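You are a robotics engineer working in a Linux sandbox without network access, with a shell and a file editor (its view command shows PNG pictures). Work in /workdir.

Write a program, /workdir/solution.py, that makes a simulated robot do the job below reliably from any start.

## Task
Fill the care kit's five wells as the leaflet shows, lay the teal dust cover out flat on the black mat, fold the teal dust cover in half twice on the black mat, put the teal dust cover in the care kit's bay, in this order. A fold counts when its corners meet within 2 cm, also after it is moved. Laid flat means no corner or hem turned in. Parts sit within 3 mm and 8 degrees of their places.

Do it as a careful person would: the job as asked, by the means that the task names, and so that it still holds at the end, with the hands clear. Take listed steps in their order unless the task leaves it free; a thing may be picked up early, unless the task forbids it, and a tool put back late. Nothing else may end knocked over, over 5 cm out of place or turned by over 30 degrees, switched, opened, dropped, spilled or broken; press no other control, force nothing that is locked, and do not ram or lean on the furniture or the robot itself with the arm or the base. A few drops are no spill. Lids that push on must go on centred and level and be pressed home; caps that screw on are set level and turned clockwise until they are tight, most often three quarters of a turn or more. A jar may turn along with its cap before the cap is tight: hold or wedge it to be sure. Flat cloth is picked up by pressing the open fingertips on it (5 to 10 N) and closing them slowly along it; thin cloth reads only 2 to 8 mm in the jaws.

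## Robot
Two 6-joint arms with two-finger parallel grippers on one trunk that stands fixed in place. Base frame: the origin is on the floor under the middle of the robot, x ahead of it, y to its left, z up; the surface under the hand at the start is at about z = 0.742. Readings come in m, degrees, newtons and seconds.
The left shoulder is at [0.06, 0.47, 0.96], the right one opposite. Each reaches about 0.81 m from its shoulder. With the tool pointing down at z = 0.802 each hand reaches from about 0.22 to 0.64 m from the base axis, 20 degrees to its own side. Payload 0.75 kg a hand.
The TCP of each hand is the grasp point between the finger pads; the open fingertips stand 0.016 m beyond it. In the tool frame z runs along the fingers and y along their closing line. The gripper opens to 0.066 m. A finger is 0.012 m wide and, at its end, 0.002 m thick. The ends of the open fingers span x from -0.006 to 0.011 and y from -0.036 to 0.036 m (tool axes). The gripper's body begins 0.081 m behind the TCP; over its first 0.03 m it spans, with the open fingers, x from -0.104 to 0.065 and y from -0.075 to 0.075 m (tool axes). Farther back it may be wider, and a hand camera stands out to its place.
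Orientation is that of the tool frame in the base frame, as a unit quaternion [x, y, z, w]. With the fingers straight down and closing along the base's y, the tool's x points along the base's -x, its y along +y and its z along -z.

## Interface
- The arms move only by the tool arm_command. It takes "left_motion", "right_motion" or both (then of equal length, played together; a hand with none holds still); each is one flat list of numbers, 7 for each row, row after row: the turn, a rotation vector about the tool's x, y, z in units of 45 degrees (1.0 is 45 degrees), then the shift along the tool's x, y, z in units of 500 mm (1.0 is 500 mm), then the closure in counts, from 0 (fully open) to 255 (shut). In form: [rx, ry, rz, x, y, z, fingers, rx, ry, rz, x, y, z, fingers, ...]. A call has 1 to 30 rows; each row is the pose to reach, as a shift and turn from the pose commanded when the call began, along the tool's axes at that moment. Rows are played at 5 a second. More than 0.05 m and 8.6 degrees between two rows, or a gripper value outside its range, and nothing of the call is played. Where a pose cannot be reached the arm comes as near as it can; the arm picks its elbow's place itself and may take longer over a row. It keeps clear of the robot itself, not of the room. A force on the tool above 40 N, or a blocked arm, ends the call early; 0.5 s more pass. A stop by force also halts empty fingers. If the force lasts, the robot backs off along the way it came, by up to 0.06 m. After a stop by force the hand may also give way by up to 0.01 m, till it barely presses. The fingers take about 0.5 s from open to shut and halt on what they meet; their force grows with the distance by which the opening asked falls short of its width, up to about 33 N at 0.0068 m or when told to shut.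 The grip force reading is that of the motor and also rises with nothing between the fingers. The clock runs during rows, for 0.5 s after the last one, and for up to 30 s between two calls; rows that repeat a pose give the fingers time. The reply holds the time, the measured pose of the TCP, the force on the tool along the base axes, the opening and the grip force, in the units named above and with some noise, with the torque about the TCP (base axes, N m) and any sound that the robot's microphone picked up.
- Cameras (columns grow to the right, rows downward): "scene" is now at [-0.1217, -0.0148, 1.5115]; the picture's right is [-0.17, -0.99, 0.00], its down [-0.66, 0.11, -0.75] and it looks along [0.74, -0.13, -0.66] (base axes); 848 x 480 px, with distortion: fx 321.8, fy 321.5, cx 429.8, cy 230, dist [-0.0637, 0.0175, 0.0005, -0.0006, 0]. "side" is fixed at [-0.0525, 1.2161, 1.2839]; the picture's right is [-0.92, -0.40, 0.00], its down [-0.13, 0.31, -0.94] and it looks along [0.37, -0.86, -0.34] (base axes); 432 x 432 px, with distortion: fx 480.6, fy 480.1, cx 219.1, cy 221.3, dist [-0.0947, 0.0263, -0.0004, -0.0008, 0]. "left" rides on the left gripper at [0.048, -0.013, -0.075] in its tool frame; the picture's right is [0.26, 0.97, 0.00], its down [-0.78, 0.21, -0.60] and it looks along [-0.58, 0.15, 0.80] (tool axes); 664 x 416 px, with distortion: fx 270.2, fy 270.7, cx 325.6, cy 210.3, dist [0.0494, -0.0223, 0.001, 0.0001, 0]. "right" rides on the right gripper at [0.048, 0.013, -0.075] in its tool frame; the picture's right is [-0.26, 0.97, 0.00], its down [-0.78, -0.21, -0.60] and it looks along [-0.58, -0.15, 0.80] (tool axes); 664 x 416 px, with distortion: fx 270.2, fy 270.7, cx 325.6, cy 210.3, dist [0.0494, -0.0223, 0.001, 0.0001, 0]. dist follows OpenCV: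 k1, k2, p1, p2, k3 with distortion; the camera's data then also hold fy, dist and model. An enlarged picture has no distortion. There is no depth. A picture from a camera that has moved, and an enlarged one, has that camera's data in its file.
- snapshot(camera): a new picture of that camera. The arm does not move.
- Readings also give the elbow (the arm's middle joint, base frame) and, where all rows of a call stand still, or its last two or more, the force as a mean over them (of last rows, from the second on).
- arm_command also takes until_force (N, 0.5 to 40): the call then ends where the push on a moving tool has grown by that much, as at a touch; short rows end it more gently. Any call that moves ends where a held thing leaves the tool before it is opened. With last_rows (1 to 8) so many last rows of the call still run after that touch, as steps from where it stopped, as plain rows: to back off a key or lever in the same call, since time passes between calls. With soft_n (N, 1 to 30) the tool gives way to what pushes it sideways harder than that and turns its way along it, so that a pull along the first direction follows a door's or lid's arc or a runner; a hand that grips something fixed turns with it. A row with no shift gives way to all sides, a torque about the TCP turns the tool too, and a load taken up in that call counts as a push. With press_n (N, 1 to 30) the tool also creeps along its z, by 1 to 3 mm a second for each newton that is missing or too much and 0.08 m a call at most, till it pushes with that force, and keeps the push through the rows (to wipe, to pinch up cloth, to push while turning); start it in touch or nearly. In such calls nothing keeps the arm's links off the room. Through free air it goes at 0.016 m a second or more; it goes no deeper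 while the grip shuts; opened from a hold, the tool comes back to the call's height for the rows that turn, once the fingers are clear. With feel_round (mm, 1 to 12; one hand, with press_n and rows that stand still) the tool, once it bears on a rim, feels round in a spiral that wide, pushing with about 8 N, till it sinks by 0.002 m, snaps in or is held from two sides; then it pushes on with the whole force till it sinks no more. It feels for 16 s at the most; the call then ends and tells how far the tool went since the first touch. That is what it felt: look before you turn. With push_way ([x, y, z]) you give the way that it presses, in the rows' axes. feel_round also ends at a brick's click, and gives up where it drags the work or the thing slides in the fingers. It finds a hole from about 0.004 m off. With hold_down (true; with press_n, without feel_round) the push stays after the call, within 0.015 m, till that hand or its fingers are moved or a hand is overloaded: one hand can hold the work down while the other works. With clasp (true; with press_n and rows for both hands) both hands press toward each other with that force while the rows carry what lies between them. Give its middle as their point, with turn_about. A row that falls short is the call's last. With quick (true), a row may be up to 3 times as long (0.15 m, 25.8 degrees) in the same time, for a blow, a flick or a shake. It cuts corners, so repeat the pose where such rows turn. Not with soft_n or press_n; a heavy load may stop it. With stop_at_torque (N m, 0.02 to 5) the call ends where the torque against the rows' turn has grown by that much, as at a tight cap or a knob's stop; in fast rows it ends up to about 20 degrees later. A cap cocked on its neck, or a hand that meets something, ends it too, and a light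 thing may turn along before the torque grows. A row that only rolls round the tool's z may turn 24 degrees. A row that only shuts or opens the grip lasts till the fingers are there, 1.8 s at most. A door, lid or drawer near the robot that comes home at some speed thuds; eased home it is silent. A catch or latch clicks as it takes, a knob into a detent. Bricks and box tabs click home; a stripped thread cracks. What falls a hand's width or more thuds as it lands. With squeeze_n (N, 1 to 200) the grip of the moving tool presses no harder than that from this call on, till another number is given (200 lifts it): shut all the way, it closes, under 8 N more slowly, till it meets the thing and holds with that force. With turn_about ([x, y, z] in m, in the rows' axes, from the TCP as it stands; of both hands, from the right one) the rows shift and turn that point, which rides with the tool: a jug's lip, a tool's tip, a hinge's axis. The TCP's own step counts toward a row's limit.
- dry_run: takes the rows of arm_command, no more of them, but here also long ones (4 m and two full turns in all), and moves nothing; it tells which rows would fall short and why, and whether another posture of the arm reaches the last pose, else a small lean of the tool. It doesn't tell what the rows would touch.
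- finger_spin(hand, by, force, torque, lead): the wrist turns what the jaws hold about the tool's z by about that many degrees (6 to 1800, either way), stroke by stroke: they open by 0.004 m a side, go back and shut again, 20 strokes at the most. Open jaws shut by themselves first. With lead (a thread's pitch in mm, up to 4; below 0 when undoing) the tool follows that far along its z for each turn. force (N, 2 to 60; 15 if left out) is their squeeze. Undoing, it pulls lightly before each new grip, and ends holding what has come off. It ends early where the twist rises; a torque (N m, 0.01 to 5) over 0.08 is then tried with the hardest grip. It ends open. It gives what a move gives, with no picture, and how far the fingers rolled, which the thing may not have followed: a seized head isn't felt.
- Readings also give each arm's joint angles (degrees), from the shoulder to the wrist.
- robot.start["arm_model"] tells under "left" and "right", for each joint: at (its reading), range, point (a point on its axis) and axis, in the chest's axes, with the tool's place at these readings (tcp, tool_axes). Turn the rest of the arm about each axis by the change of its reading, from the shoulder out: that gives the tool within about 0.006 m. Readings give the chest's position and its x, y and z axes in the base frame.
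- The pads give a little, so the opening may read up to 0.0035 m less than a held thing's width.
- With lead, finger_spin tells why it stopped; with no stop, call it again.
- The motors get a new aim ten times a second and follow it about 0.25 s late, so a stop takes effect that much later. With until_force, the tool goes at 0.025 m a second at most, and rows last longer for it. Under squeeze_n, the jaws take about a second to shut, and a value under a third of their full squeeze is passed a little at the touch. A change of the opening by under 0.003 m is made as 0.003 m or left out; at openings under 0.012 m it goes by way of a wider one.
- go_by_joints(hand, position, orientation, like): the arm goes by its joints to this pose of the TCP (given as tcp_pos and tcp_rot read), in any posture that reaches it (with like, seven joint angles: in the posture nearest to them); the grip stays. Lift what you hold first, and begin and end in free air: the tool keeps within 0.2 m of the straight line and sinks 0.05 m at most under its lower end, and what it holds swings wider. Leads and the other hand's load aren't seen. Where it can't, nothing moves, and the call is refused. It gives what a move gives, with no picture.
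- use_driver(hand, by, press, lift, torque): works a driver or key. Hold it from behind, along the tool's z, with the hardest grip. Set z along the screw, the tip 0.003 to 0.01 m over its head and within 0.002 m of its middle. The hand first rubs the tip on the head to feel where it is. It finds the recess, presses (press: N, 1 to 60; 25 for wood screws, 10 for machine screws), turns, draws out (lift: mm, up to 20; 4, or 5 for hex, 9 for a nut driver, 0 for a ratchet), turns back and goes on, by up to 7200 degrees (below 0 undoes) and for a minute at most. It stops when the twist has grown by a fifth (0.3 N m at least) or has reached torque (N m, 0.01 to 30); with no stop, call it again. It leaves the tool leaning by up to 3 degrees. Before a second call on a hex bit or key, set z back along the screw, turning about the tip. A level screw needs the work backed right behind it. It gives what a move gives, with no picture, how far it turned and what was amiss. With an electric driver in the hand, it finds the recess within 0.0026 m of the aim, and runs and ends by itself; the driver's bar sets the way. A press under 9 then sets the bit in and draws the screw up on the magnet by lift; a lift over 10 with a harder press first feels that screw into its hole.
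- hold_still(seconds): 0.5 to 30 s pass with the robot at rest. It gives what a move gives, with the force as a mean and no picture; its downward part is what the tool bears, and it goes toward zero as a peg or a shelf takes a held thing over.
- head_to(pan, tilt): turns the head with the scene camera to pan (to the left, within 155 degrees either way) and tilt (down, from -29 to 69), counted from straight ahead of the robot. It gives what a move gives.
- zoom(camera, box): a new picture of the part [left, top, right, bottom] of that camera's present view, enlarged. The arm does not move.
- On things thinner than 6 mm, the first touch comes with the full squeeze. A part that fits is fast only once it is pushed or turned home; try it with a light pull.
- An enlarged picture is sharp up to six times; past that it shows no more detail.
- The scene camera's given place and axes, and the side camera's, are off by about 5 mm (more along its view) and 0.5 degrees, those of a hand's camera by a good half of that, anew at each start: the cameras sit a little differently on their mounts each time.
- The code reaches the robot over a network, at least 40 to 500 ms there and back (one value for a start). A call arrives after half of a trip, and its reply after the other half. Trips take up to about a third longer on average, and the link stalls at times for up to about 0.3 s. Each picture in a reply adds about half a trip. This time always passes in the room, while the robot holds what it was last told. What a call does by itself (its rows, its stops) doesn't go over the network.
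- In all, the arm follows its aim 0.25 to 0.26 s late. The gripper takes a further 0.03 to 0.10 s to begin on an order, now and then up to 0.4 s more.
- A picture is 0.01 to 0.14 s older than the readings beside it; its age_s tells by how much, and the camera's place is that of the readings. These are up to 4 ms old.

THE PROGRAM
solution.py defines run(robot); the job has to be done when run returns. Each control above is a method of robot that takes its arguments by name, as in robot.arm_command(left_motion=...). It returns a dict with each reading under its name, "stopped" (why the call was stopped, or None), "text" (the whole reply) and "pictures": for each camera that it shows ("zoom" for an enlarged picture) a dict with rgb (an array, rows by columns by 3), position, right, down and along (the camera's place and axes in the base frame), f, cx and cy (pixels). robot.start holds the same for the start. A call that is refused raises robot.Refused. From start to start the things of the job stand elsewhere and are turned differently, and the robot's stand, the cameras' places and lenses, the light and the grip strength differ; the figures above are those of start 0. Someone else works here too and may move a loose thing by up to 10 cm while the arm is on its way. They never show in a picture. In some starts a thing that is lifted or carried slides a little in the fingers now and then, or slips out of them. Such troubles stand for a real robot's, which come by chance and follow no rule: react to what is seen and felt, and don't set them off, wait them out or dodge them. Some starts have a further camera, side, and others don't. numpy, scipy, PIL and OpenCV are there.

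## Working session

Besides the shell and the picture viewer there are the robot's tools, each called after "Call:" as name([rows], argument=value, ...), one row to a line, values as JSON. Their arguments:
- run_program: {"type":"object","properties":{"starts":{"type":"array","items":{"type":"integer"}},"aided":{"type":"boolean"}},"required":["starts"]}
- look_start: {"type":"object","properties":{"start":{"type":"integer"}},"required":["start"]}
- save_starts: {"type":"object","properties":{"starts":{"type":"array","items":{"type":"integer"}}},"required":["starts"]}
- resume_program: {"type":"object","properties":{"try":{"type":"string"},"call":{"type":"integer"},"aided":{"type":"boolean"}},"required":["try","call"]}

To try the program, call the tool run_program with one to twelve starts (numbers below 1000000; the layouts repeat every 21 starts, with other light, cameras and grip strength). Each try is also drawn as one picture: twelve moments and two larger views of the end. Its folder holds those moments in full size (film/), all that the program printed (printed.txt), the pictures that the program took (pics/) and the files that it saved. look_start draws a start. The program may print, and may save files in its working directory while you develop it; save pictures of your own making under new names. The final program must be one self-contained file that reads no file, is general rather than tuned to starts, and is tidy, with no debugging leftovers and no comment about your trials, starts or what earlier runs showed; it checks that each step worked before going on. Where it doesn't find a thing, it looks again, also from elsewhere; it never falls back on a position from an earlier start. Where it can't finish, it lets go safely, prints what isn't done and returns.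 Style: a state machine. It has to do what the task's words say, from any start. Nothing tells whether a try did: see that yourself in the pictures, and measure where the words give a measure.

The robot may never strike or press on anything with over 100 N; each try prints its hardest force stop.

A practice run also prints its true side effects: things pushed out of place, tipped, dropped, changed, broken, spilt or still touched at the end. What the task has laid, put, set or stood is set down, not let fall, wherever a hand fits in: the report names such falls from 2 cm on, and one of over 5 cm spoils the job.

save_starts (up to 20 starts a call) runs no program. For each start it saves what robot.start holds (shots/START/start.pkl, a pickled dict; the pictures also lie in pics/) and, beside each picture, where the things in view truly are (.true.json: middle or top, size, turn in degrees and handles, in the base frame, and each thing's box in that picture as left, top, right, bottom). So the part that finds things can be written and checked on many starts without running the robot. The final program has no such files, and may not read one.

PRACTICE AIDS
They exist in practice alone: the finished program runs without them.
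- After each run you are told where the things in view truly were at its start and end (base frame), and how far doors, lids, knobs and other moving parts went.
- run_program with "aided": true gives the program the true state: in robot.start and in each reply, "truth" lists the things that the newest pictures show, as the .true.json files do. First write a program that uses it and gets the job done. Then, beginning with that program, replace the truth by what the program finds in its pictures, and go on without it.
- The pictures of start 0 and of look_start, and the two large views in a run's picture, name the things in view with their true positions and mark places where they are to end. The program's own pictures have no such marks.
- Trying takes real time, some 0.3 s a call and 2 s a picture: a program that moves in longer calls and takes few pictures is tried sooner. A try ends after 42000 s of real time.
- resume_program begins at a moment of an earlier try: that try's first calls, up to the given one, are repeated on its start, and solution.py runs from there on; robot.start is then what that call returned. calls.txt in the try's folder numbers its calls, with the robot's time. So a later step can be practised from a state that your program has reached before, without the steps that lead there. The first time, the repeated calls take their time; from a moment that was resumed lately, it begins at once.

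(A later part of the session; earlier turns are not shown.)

View /workdir/pics/a.png

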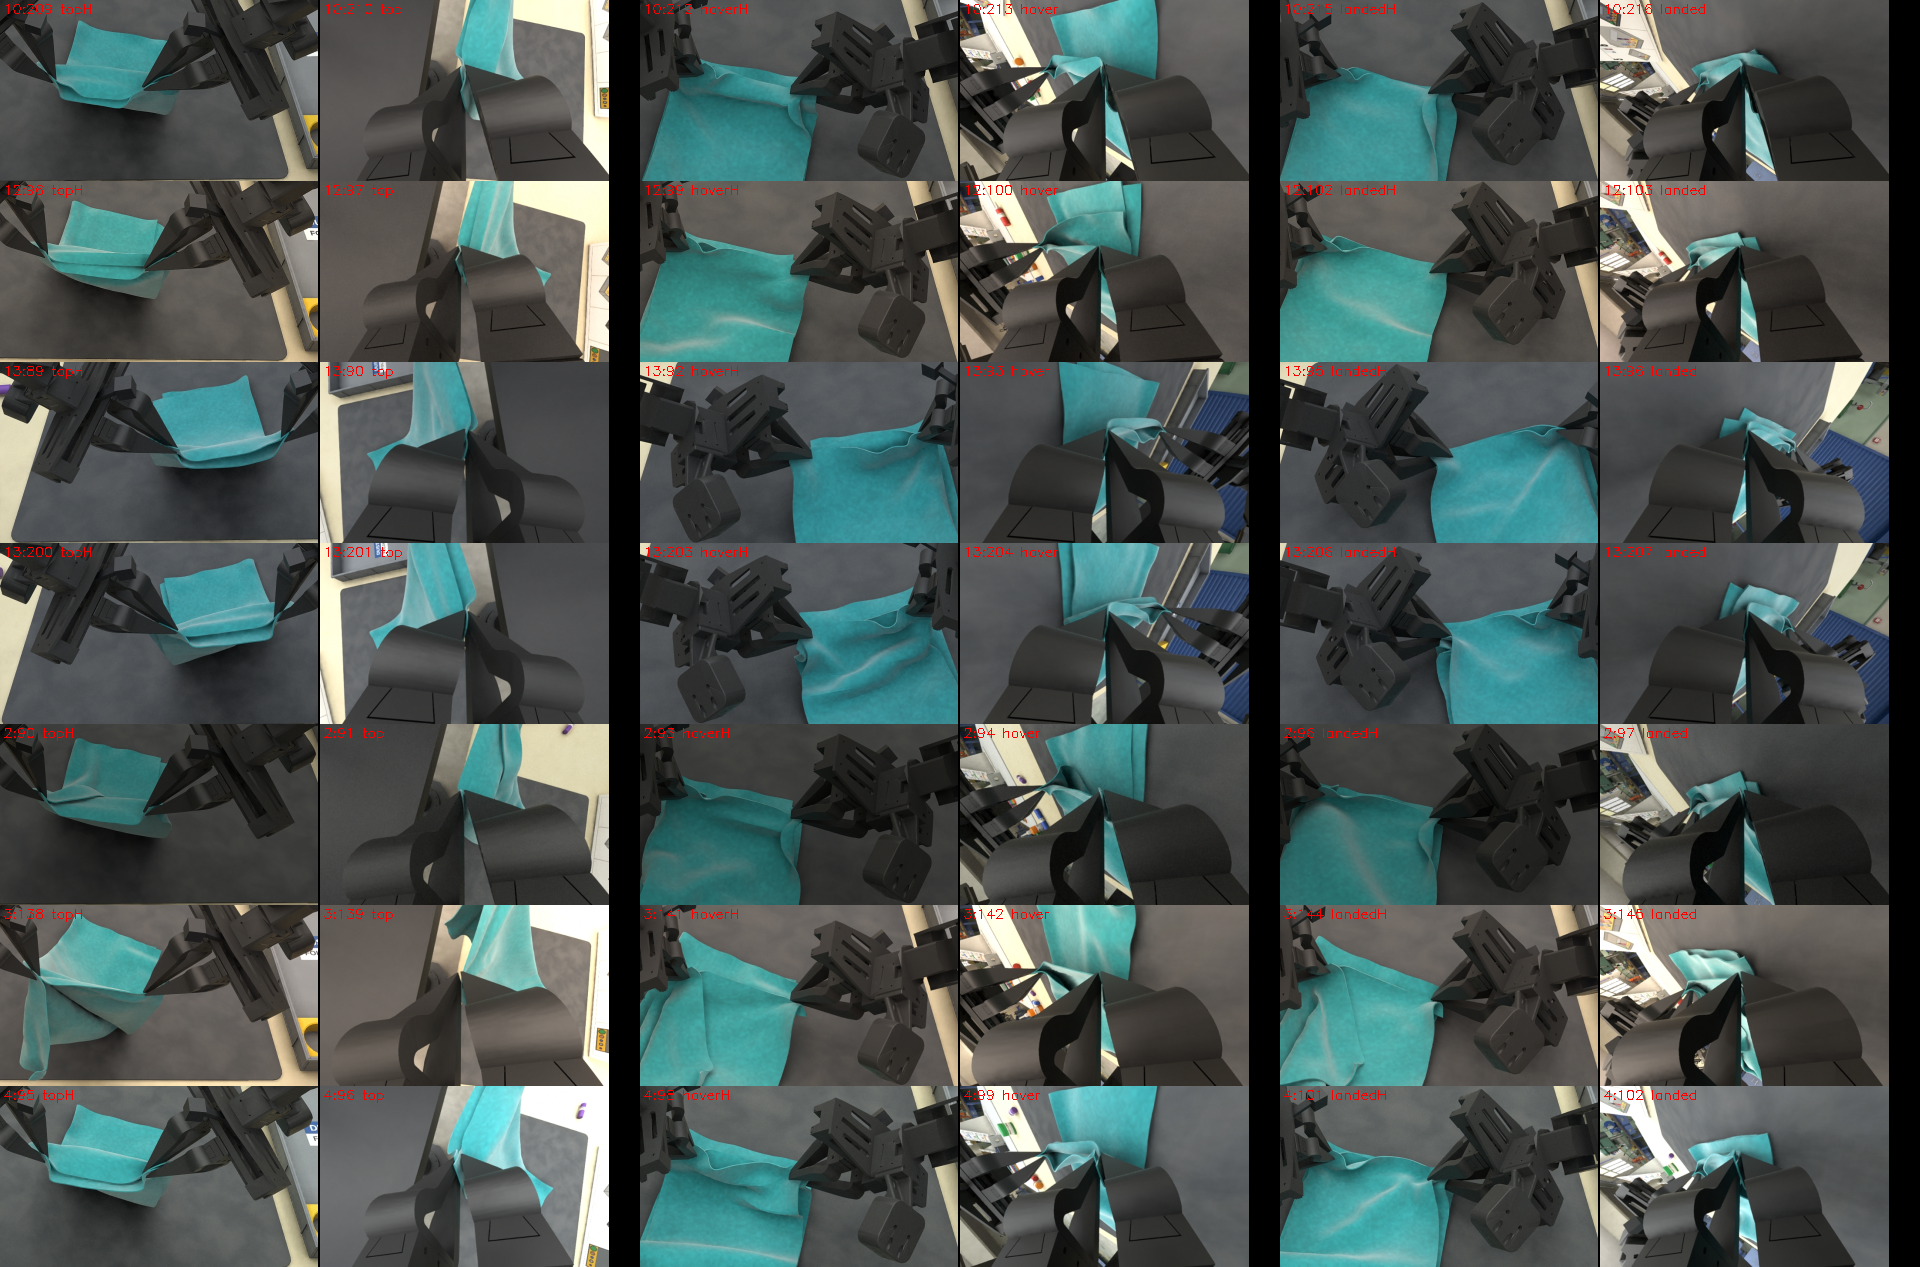

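```bash
cd /workdir/dev; wc -l p*.py devkit.py old_p8_X.txt old_p7_X.txt; cat p8_job.py
```

```text
   168 p1_base.py
   330 p2_arm.py
   181 p3_survey.py
   139 p4_plan.py
   238 p5_items.py
   165 p6_cloth.py
   119 p7_moves.py
   202 p7_pinch.py
   110 p7_stroke.py
   651 p8_job.py
    12 pk.py
   206 devkit.py
   699 old_p8_X.txt
   231 old_p7_X.txt
  3451 total

# ---------------------------------------------------------------- the job

SKEW = 35.0
# Trailing the packet into the bay: place from the bay's middle, height, and share of the quarter turn.
TRAIL = ((-0.125, 0.135, 0.11, 0.2), (-0.085, 0.045, 0.125, 0.45), (-0.02, -0.02, 0.12, 0.75), (0.04, -0.05, 0.085, 0.95),
         (0.075, -0.06, 0.04, 1.0), (0.087, -0.062, 0.014, 1.0))


class Job:
    def __init__(self, robot):
        self.rig = Rig(robot)
        self.mat = None
        self.blocks = []
        self.holder = None
        self.lays = self.rounds = 0
        self.span = None
        self.cloth = None
        self.missed = []
        self.kit, self.leaflet, self.heap_block = None, [], []
        self.places, self.packed, self.tries = {}, set(), collections.Counter()
        self.number = self.move = self.load = self.direction = None
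        self.ahead = self.corners = None

    def rest_pose(self, name):
        arm = self.rig[name]
        bearing = SIDE[name] * 30
        return at(arm.shoulder[:2] + 0.28 * way(bearing), 1.06), attitude(bearing)

    def survey(self):
        rig = self.rig
        for name in HANDS:
            rig.jump(name, rig[name].posture(*self.rest_pose(name)))
        for pan, tilt in ((0, 48), (-15, 44), (15, 44), (0, 56)):
            rig.turn_head(pan, tilt)
            mat = find_mat(rig.look("scene"))
            if mat is None:
                continue
            camera = rig.enlarge(at(mat.outline(0.04), MAT_Z))
            fitted = fit_head(camera, mat)
            if fitted is not None:
                true, self.mat = fitted
                rig.head_turn, rig.head_shift = camera.axes.T @ true.axes, (true.pos - camera.pos) @ camera.axes
                rig.head = rig.head.placed(true.axes, true.pos)
                return "calibrate"
        raise Trouble("the black mat is not in sight")

    def calibrate(self):
        rig = self.rig
        for name in HANDS:
            arm, cameras = rig[name], []
            for attempt in range(3):
                for q, _ in lookouts(arm, self.mat, 10 if attempt == 0 else 6, attempt):
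                    rig.jump(name, q)
                    cameras.append(rig.look(name))
                misfit = fit_arm(arm, self.mat, cameras)
                if misfit < 0.5:
                    break
            else:
                raise Trouble(f"the {name} arm could not be calibrated")
            print(f"{name} arm calibrated to {misfit:.2f} px")
            rig.jump(name, arm.posture(*self.rest_pose(name)))
        return "next_item"

    def resting(self, names):
        """The rest poses of those of these hands that are elsewhere."""
        return {name: self.rest_pose(name) for name in names if length(self.rig[name].pose[0] - self.rest_pose(name)[0]) > 0.04}

    def park(self, names=HANDS):
        if self.resting(names):
            travel(self.rig, self.resting(names), self.blocks)

    # ------------------------------------------------------------ filling the wells

    def on_table(self, point):
        x, y = self.mat.local(point)
        return -0.24 < x < 0.42 and abs(y) < 0.7 and all(block.aside(np.asarray(point)) > 0 for block in self.leaflet)

    def base_at(self, point):
        """The height of what would bear a thing here; None off the table."""
        if not self.on_table(point):
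            return None
        if self.kit.block.aside(point) < 0:
            return FLOOR_Z if (point[:2] - self.kit.centre) @ self.kit.axes[0] > 0.035 else WELL_Z + 0.002
        return MAT_Z if (abs(self.mat.local(point)) < MAT_HALF).all() else TABLE_Z

    def around(self, number):
        """All that stands on the table, but for this item and the case."""
        return self.leaflet + self.heap_block + [block_of(ITEMS[k], place) for k, place in self.places.items() if k != number]

    def screens(self, kit):
        return [hull_points(ITEMS[k], kit.seat(k), WELL_Z - FLOOR_Z + 0.004) for k in self.packed]

    def see_half(self, side):
        corners = self.mat.place([[x, side * y] for x in (-0.24, 0.27) for y in (-0.1, 0.66)])
        return self.rig.enlarge(np.vstack([at(corners, TABLE_Z), at(corners, TABLE_Z + 0.08)]))

    def see_kit(self):
        """Finds the case; returns the picture that shows it."""
        for side in (-1, 1, -1):
            camera = self.see_half(side)
            for guess in filter(None, (find_kit(camera, self.on_table), self.kit)):
                kit, shares = fit_kit(camera, guess, self.screens(guess))
                if shares.sum() > 1.2:
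                    self.kit = kit
                    hook("kit", self, camera, shares)
                    return camera
        raise Trouble("the care kit is not in sight")

    def seated(self, camera, number):
        item, seat = ITEMS[number], self.kit.seat(number)
        sighting = sight_near(camera, item, seat, 0.0)
        if sighting is None:
            return False
        place, share = fit_place(item, [sighting], seat, np.diag([0.0007, 0.0007, 0.01]))
        hook("seated", self, number, place.foot - seat.foot, share)
        return share > 0.3 and length(place.foot - seat.foot) < 0.007

    def see_table(self):
        """Finds the leaflet, the case, the containers and the heap of the dust cover."""
        self.leaflet = self.leaflet or find_leaflet(self.rig.head, self.mat)
        cameras = [self.see_kit()]
        self.packed = {k for k in range(len(ITEMS)) if self.seated(cameras[0], k)}
        self.places = {k: self.kit.seat(k) for k in self.packed}
        if len(self.packed) < len(ITEMS):
            cameras.append(self.see_half(1))
            hook("left", self, cameras[1])
            self.see_items(cameras)
            heaps = [find_cloth(camera) for camera in cameras]
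            self.heap_block = [Heap(heap) for heap in heaps if heap is not None]
        else:
            self.heap_block = []
        self.blocks = self.around(None) + [self.kit.block]

    def see_items(self, cameras):
        for k in set(range(len(ITEMS))) - set(self.places):
            fits = [fit for fit in (find_item(camera, ITEMS[k], self.base_at) for camera in cameras) if fit]
            if fits:
                self.places[k] = max(fits, key=lambda fit: fit[0])[1]
                hook("found", self, k, fits)

    def next_item(self):
        self.park()
        self.see_table()
        waiting = [k for k in range(len(ITEMS)) if k not in self.packed and self.tries[k] < 7]
        if not waiting:
            self.heap_block = []
            self.blocks = self.around(None) + [self.kit.block]
            return "inspect"
        self.number = waiting[0]
        self.tries[self.number] += 1
        return "plan_item" if self.number in self.places else "search"

    def search(self):
        """Looks for a container with the hand cameras, from above."""
        rig, (x, y) = self.rig, self.mat.centre
        for name, spot in (("left", (x - 0.1, y + 0.45)), ("left", (x + 0.05, y + 0.3)), ("left", (x, max(y, 0.0))),
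                           ("right", (x, min(y, 0.0))), ("right", (x - 0.05, y - 0.4))):
            goal = leaned(rig[name], at(spot, 0.98), attitude(rig[name].bearing(spot), -10))
            travel(rig, {name: goal, **self.resting([OTHER[name]])}, self.blocks, FULL_OPENING)
            self.see_items([rig.look(name)])
            if self.number in self.places:
                return "plan_item"
        self.tries[self.number] += 3
        raise Trouble(f"the {ITEMS[self.number].name} is not in sight")

    def free_spots(self, item, blocks, cost):
        """Level places with room round them, the cheapest first."""
        spots = Grid(self.mat.centre - [0.17, 0.25], self.mat.centre + [0.14, 0.58], 0.02).xy.reshape(-1, 2)
        room = np.min([block.aside(spots) for block in blocks], 0) - item.radius
        edge = abs((abs(self.mat.local(spots)) - MAT_HALF).max(1)) - item.radius
        costs = np.where((room > 0.025) & (edge > 0.006), cost(spots) + 40 * np.maximum(0.07 - room, 0), np.inf)
        return [at(spots[k], self.base_at(spots[k])) for k in np.argsort(costs)[:24] if costs[k] < np.inf]

    def moves(self):
        """Ways to get the container into its well or nearer to that, the most direct first."""
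        item, place, seat = ITEMS[self.number], self.places[self.number], self.kit.seat(self.number)
        arms, others = list(self.rig.arms.values()), self.around(self.number)
        blocks = others + [self.kit.block] * bool(self.kit.block.aside(middle_of(item, place)) > 0)

        def stretch(spots):
            return sum(40 * np.maximum(length(spots - arm.shoulder[:2]) - 0.55, 0) for arm in arms) + 8 * abs(spots[:, 0] - 0.38)

        if stands(place):
            yield plan_move(arms, item, place, seat, others, True)
        for spot in self.free_spots(item, others + [self.kit.block], stretch):
            move = length(spot - place.foot) > 0.03 and plan_move(arms, item, place, Place(spot, UP), blocks)
            if move and plan_move(arms, item, move.goal, seat, others, True):
                yield move
        near = self.free_spots(item, others + [self.kit.block],
                               lambda spots: 10 * length(spots - [0.38, np.clip(place.foot[1], -0.35, 0.45)]))[::3]
        for spot in near:
            yield plan_move(arms, item, place, Place(spot, UP), blocks)
        for spot, arm in itertools.product(near, arms):
            yield plan_move([arm], item, place, lying(item, spot, arm.bearing(spot) + 180, spot[2]), blocks)

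    def plan_item(self):
        self.move = next(filter(None, self.moves()), None)
        if self.move is None:
            self.tries[self.number] += 3
            raise Trouble(f"no hand can take the {ITEMS[self.number].name} where it is")
        hook("plan", self)
        return "grasp"

    def grasp(self):
        """Looks at the container again from just above, and takes it."""
        rig, move, item, place = self.rig, self.move, ITEMS[self.number], self.places[self.number]
        name, arm, opening = move.name, rig[move.name], clear_opening(item)
        upright_on_base = place.axis[2] > 0.999 and self.kit.block.aside(place.foot) > 0
        sightings = [] if upright_on_base else [sight_near(rig.enlarge(hull_points(item, place), 12), item, place, 0.01)]
        above = block_of(item, place).top + (0.015 if upright_on_base else 0.06)
        hover = lifted(arm, grip_pose(place, move.take, move.height, move.depth), above)
        self.blocks = self.around(None) + [self.kit.block]
        travel(rig, {name: hover, **self.resting([OTHER[name]])}, self.blocks, opening, 0.87)
        camera = rig.look(name)
        sightings.append(sight_near(camera, item, place, 0.01 if upright_on_base else 0.05))
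        if None in sightings:
            raise Trouble(f"the {item.name} is no longer where it was")
        if upright_on_base:
            seen, share = fit_place(item, sightings, place, 0.01 * np.eye(3)[:2])
        else:
            seen, share = fit_place(item, sightings, place, 0.02 * np.eye(3), 15 * np.eye(3))
        hook("grasp", self, camera, place, seen, share)
        if share < 0.3:
            raise Trouble(f"the {item.name} does not stand as it did")
        self.places[self.number] = seen
        if length(middle_of(item, seen) - middle_of(item, place)) > 0.01 or seen.axis @ place.axis < 0.985:
            self.tries[self.number] += 1
            return "plan_item" if self.tries[self.number] < 7 else "next_item"
        pose = grip_pose(seen, swing_onto(place.axis, seen.axis) @ move.take, move.height, move.depth)
        if not rig.move({name: [pose]}, 0.08):
            raise Trouble(f"the hand was stopped at the {item.name}")
        rig.settle({name: pose}, 0.0012, 2)
        for _ in range(2):
            if rig.jaws([name], 0.0, squeeze_n=SQUEEZE):
                break
        if not grips(arm, item):
            self.release(opening)
            raise Slip(f"the fingers missed the {item.name}")
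        camera = rig.look(name)
        sighting = sight_near(camera, item, seen, 0.005)
        if upright_on_base and sighting is not None:
            seen = fit_place(item, [sighting], seen, 0.0004 * np.eye(3)[:2])[0]
        self.load = Load(arm, item, seen, camera)
        hook("held", self, camera)
        return "deliver"

    def bring(self, place, axes):
        """Carries the load to this place in the air."""
        load, name = self.load, self.move.name
        goal = load.pose_for(place, axes)
        goal = leaned(load.arm, goal[0] + goal[1] @ TIP, goal[1], 0.587)
        lowest = load.arm.tip[2] + 0.025
        postures = route(self.rig, {name: goal}, self.around(self.number) + [self.kit.block],
                         lowest + np.arange(0, 0.17, 0.02), load.points)
        carry_along(self.rig, postures)
        if not load.held():
            raise Slip(f"the {load.item.name} has slipped")
        self.rig.arrive(postures)

    def deliver(self):
        """Carries the container to just above its goal, and looks how it sits in the hand."""
        move, load = self.move, self.load
        goal = self.kit.seat(self.number, WELL_Z + 0.032) if move.packs else Place(move.goal.foot + 0.02 * UP, move.goal.axis)
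        self.bring(goal, move.put)
        camera = self.rig.look(move.name)
        hook("over", self, camera)
        load.review(camera)
        if not move.packs:
            return "set_down"
        grown = load.item._replace(radius=load.item.radius + 0.0015)
        kit, shares = fit_kit(camera, self.kit, self.screens(self.kit) + [hull_points(grown, load.place, -0.002)])
        hook("wells", self, kit, shares)
        if shares[self.number] > 0.4 or shares.sum() > 0.8:
            self.kit = kit
            return "insert"
        self.tries[self.number] += 1
        self.bring(Place(self.places[self.number].foot + 0.02 * UP, UP), move.take)
        self.move = move._replace(goal=self.places[self.number], put=move.take, packs=False)
        return "set_down"

    def lower(self, place, rows):
        """Takes the load on to a place just below; returns by how much it stays above it."""
        rig, name = self.rig, self.move.name
        rig.send({name: rig.creep(name, self.load.pose_for(place, self.move.put), rows)})
        hook("lowered", self, place)
        if not self.load.held():
            raise Slip(f"the {self.load.item.name} has slipped")
        return self.load.place.foot[2] - place.foot[2]

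    def release(self, opening):
        name, self.load = self.move.name, None
        self.rig.move({name: [self.rig[name].pose]}, opening=opening, squeeze_n=200)

    def set_down(self):
        goal = self.move.goal
        self.lower(Place(goal.foot + 0.006 * UP, goal.axis), 2)
< truncated lines 314-376 >
...      if self.cloth is None:
            raise Trouble("the dust cover is not in sight")
        return self.cloth

    def lies_flat(self, cloth):
        """True if the silhouette is the whole rectangle, on the mat and with four sharp corners."""
        if cloth.area < 0.985 * CLOTH.prod():
            return False
        corners, tips = cloth.hem_corners(), cloth.corners()
        sides = length(corners - np.roll(corners, -1, 0)) - np.tile(CLOTH, 2)
        blunt = ((corners - tips) * unit(corners - cloth.centre)).sum(1)
        print("flat?", round(cloth.area / CLOTH.prod(), 3), sides.round(3), blunt.round(3), abs(self.mat.local(tips)).max(0).round(3))
        return sides.min() > -0.025 and blunt.max() < 0.0115 and (abs(self.mat.local(tips)) < MAT_HALF).all()

    def inspect(self):
        self.holder = None
        self.park()
        cloth = self.see_cloth("inspect")
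        if self.lies_flat(cloth):
            return "fold_once"
        self.rounds += 1
        hems = cloth.long_hems()
        print("hems", [round(hem[0], 2) for hem in hems])
        for doubt, *tips in hems:
            pinches = doubt < min(1.5, hems[0][0] + 0.12) and self.lays < 5 and self.plan_pair(cloth, tips)
            if pinches:
                self.lays += 1
                if not self.take(pinches):
                    return "inspect"
                self.span = HEM_SPAN
                return "lay_out"
        self.lays = 0
        return "pick_up"

    def plan_pair(self, cloth, tips):
        """Pinches for the left and the right hand at these two tips, or None."""
        pinches = {}
        for name, tip, other in zip(HANDS, tips, tips[::-1]):
            pinches[name] = plan_tip_pinch(self.rig[name], cloth, tip, self.blocks, other.point)
        if None in pinches.values():
            return None
        gap = between_hands(*(plan.pose() for plan in pinches.values()))
        return pinches if gap > 0.02 else None

    def take(self, pinches):
        """Pinches the cloth; unless every hand gets hold of it, they all put it down again."""
        if len(pinch(self.rig, pinches, self.blocks)) == len(pinches):
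            self.missed = []
            return True
        print("a pinch missed the dust cover")
        self.missed += [plan.point for plan in pinches.values()]
        self.put_down(pinches)
        return False

    def put_down(self, names):
        rig = self.rig
        held = [name for name in names if holds(rig[name])]
        if held:
            rig.move({name: [leaned(rig[name], at(rig[name].tip, MAT_Z + 0.012), rig[name].pose[1], 0.585)] for name in held}, 0.1)
        let_go(rig, dict.fromkeys(names, np.zeros(2)))

    def pick_up(self):
        """Takes the tip that looks most like a corner."""
        cloth, options = self.cloth, []
        for tip, name in itertools.product(cloth.tips, HANDS):
            plan = plan_tip_pinch(self.rig[name], cloth, tip, self.blocks)
            if plan:
                missed = sum(length(point - plan.point) < 0.03 for point in self.missed)
                options.append((max(tip.angle, 100) / 20 + 10 * tip.clutter + 0.3 * plan.cost + missed, name, plan))
        if not options:
            raise Trouble("no hand can pinch the dust cover where it lies")
        _, name, plan = min(options, key=lambda option: option[0])
        if not self.take({name: plan}):
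            return "inspect"
        self.holder = name
        return "trail"

    def trail(self):
        """Lets the cloth hang from one hand and trails it over the mat: what hung lowest is a corner."""
        rig, name = self.rig, self.holder
        arm, side, middle = rig[name], SIDE[name], self.mat.centre
        spot, direction = np.array([middle[0] - 0.1, np.clip(-0.16 * side, middle[1] - 0.17, middle[1] + 0.17)]), way(72 * side)
        azimuth, tip = azimuth_of(arm.pose[1]), arm.tip
        first = tip + 0.12 * UP if tip[2] < 0.9 else at([max(tip[0], 0.3), tip[1]], 1.1)
        carry(rig, {name: [upright(arm, first, azimuth), upright(arm, at((tip[:2] + spot) / 2, 1.1), azimuth),
                           upright(arm, at(spot, 1.27), arm.bearing(spot))]}, 0.18)
        rig.wait(1.0)
        carry(rig, {name: [upright(arm, at(spot + direction * out, z), arm.bearing(spot))
                           for out, z in ((0.1, 1.2), (0.22, 1.09), (0.33, 0.99), (0.44, 0.95))]})
        self.direction = direction
        return "take_tail"

    def tail_of(self, cloth):
        tip = min(cloth.tips, key=lambda tip: tip.point @ self.direction)
        outermost = cloth.points[np.argmin(cloth.points @ self.direction)]
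        return tip if (tip.point - outermost) @ self.direction < 0.015 else cloth.tip_at(outermost)

    def take_tail(self):
        """The other hand takes the end that trailed last; if it cannot, that end is to be picked up afresh."""
        rig, other = self.rig, OTHER[self.holder]
        for _ in range(3):
            cloth = self.see_cloth("tail")
            tail = self.tail_of(cloth)
            print("tail", tail, "reach", length(at(tail.point, MAT_Z) - rig[self.holder].tip))
            plan = plan_tip_pinch(rig[other], cloth, tail, self.blocks, rig[self.holder].tip)
            if plan is None or between_hands(plan.pose(), rig[self.holder].pose) < 0.03:
                break
            if pinch(rig, {other: plan}, self.blocks):
                self.span = DIAGONAL_SPAN
                return "lay_out"
            let_go(rig, {other: -self.direction})
            self.park([other])
        self.heap(tail.point + 0.28 * self.direction)
        return "inspect"

    def heap(self, place):
        """Sets what the holding hand has down on the mat."""
        name, self.holder = self.holder, None
        arm = self.rig[name]
        place = self.mat.place(np.clip(self.mat.local(place), 0.07 - MAT_HALF, MAT_HALF - 0.07))
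        carry(self.rig, {name: [upright(arm, at(place, MAT_Z + 0.04), azimuth_of(arm.pose[1]))]}, 0.16)
        let_go(self.rig, {name: np.zeros(2)}, 0.04)

    def carry_pair(self, steps, speed=0.13):
        """Both hands, pointing toward each other, through steps of (x, y, z, distance between them, dip)."""
        carry(self.rig, {name: [pointing_in(self.rig[name], [x, y + SIDE[name] * apart / 2, z], dip, -90)
                                for x, y, z, apart, dip in steps] for name in HANDS}, speed)

    def lay_out(self):
        """Draws the cloth taut between the hands, lets it down before the table, and trails it over the edge onto the mat.

        Held by a long hem, it lands flat; held by opposite corners, it lands with a long hem on top.
        """
        rig, (x, y) = self.rig, self.mat.centre + [np.interp(self.mat.centre[1], [-0.18, -0.1], [-0.012, 0]), self.span / 2 - 0.206]
        left, right = (rig[name].tip for name in HANDS)
        middle, apart = (left + right) / 2, min(length(left - right), self.span - 0.01)
        self.carry_pair([(middle[0] / 2 + 0.19, (middle[1] + y) / 2, 0.99, apart, 75), (x - 0.13, y, 1.1, apart, 65),
                         (x - 0.21, y, 1.1, apart, 62)])
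        while apart < self.span:
            apart = min(apart + 0.02, self.span)
            self.carry_pair([(x - 0.21, y, 1.1, apart, 62)], 0.05)
            reached = length(rig["left"].tip - rig["right"].tip)
            print("   stretch", round(apart, 3), round(reached, 4), rig["left"].force, rig["right"].force)
            if reached < apart - 0.006:
                apart = reached - 0.005
                break
        self.carry_pair([(x - 0.275, y, 1.08, apart, 62), (x - 0.275, y, 1.01, apart, 62)])
        hook("hung", self)
        short = 0.0 if self.span == HEM_SPAN else 0.04
        self.carry_pair([(x + ahead - short * share, y, z, apart, dip) for ahead, z, dip, share in (
            (-0.18, 0.95, 60, 0.15), (-0.08, 0.865, 60, 0.4), (0.02, 0.8, 60, 0.7), (0.07, 0.77, 58, 0.9),
            (0.097, 0.757, 58, 1), (0.106, 0.752, 58, 1))], 0.11)
        hook("laid", self)
        draw_out(rig, HANDS)
        return "inspect"

    # ------------------------------------------------------------ folding and stowing

    def see_folded(self, size, tag):
        """The cloth's outline, which has to be about a rectangle of this size."""
        self.park()
        cloth = self.see_cloth(tag)
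        sides = cloth.rectangle()[2]
        if abs(sides - size).max() > 0.07 or not 0.75 < cloth.area / size.prod() < 1.45:
            raise Trouble("the dust cover has come out of its fold")
        return cloth

    def outward(self, name):
        """The ways out of the near corner on this side: toward the robot, and sideways."""
        return -self.ahead, SIDE[name] * normal_of(self.ahead)

    def see_near_hem(self, names):
        """The cloth's outline round its near corners on these sides."""
        view = [self.corners[name] + [x, y] for name in names for x in (-0.05, 0.09) for y in (-0.09, 0.09)]
        camera = self.rig.enlarge(at(view, MAT_Z))
        cloth = find_cloth(camera, MAT_Z + 0.002)
        hook("picture", self, camera, "hem")
        if cloth is None:
            raise Trouble("the dust cover is not in sight")
        return cloth

    def see_corners(self, names):
        """Looks again where the near corners lie."""
        cloth = self.see_near_hem(names)
        for name in names:
            seen = cloth.outer_corner(self.corners[name], *self.outward(name))
            hook("corner", self, name, seen)
            if length(seen - self.corners[name]) < 0.03:
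                self.corners[name] = seen

    def left_behind(self, name):
        """True if a layer still lies at the corner on this side, which a hand has lifted."""
        front, side = self.outward(name)
        back, inward = np.meshgrid(np.arange(0, 0.024, 0.002), np.arange(0, 0.03, 0.002))
        spots = self.corners[name] - np.outer(back, front) - np.outer(inward, side)
        share = (self.see_near_hem([name]).inside(spots) > 0).mean()
        hook("note", "left behind", share)
        return share > 0.08

    def gather(self, stroke, side):
        """Scoops up all the layers of the near corner on this side."""
        rig, name = self.rig, stroke.arm.name
        scoop(rig, {name: stroke}, self.blocks)
        for _ in range(4):
            if holds(stroke.arm):
                carry(rig, {name: [stroke.carried(stroke.pin - 0.012 * stroke.out, 0.06, 0)]}, 0.08)
                if not self.left_behind(side):
                    return
            rig.move({name: [stroke.pose(0.0, stroke.pile, 0.02), stroke.pose(0.0, stroke.pile, 0.0)]}, 0.06)
            play_strokes(rig, {name: stroke}, [(0, 0, 0, 0, 3), (6, 1, 0.004, 0, 4), (2, 1, None, 0, PRESS)])
            scoop_again(rig, {name: stroke})
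        raise Trouble("the fingers do not get hold of all the layers")

    def turn_over(self, strokes, sides, crease, height):
        """Carries scooped corners over onto the near corners on these sides, lets go, and strokes them flat."""
        rig = self.rig

        def paths():
            return {name: flip_path(stroke, self.corners[sides[name]], crease, height) for name, stroke in strokes.items()}

        carry(rig, {name: path[:4] for name, path in paths().items()}, 0.09)
        self.see_corners(list(sides.values()))
        carry(rig, {name: path[4:] for name, path in paths().items()}, 0.07)
        hook("landed", self, sides, "landed")
        outs = {name: mirrored(stroke.out, crease) for name, stroke in strokes.items()}
        let_go(rig, outs, 0.036)
        hook("landed", self, sides, "open")
        iron(rig, {name: plan_stroke(rig, name, self.corners[sides[name]], outs[name], 0.052,
                                     2 * stroke.pile / LAYER, self.blocks) for name, stroke in strokes.items()}, self.blocks)
        hook("landed", self, sides, "ironed")

    def fold_once(self):
        """Both hands scoop up the far corners and turn them over onto the near ones."""
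        rig, corners, tips = self.rig, self.cloth.hem_corners(), self.cloth.corners()
        self.ahead = unit(corners[1] + corners[2] - corners[0] - corners[3])
        self.corners, crease, strokes = {"left": tips[0], "right": tips[3]}, normal_of(self.ahead), {}
        hook("flat", self, corners, tips)
        far = dict(zip(HANDS, corners[1:3]))
        for _ in range(4):
            fresh = {name: plan_stroke(rig, name, corner, way(heading(self.ahead) + SIDE[name] * SKEW), 0.033, 1, self.blocks,
                                       lambda stroke: flip_path(stroke, self.corners[name], crease, 0.1))
                     for name, corner in far.items()}
            scoop(rig, fresh, self.blocks)
            strokes.update(fresh)
            far = {name: stroke.corner - 0.012 * stroke.out for name, stroke in fresh.items() if not holds(stroke.arm)}
            if not far:
                self.turn_over(strokes, dict(zip(HANDS, HANDS)), crease, 0.1)
                return "fold_twice"
        self.put_down(HANDS)
        return "inspect"

    def fold_twice(self):
        """One hand scoops up the strip's two left corners and turns them over onto the right ones."""
        self.see_folded(STRIP, "strip")
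        self.see_corners(HANDS)
        name = "left" if self.mat.centre[1] > 0 else "right"
        crease = -normal_of(unit(self.corners["left"] - self.corners["right"]))
        stroke = plan_stroke(self.rig, name, self.corners["left"], unit(sum(self.outward("left"))), 0.035, 2, self.blocks,
                             onward=lambda stroke: flip_path(stroke, self.corners["right"], crease, 0.13))
        self.gather(stroke, "left")
        self.turn_over({name: stroke}, {name: "right"}, crease, 0.13)
        return "stow"

    def trail_path(self, stroke):
        turn = -50 - heading(stroke.out) % 360 + 360
        return [stroke.carried(self.kit.bay + [x, y], height, turn * share) for x, y, height, share in TRAIL]

    def stow(self):
        """The right hand scoops up all four corners and trails the packet by them over the case's rim into the bay."""
        self.see_folded(PACKET, "packet")
        self.see_kit()
        self.see_corners(["right"])
        out = unit(sum(self.outward("right")))
        stroke = plan_stroke(self.rig, "right", self.corners["right"], out, 0.04, 4, self.blocks, self.trail_path)
        self.gather(stroke, "right")
        carry(self.rig, {"right": self.trail_path(stroke)}, 0.09)
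        hook("laid_in", self)
        let_go(self.rig, {"right": normal_of(out)}, 0.03)
        self.park()
        hook("bay", self)
        return None

    def recover(self):
        """After a slip: sets down what a hand still holds, and looks afresh."""
        held = [name for name in HANDS if holds(self.rig[name])]
        if len(held) == 1:
            self.holder = held[0]
            let_go(self.rig, {OTHER[held[0]]: np.zeros(2)})
            self.park([OTHER[held[0]]])
            return "trail"
        self.put_down(HANDS)
        return "inspect"
```

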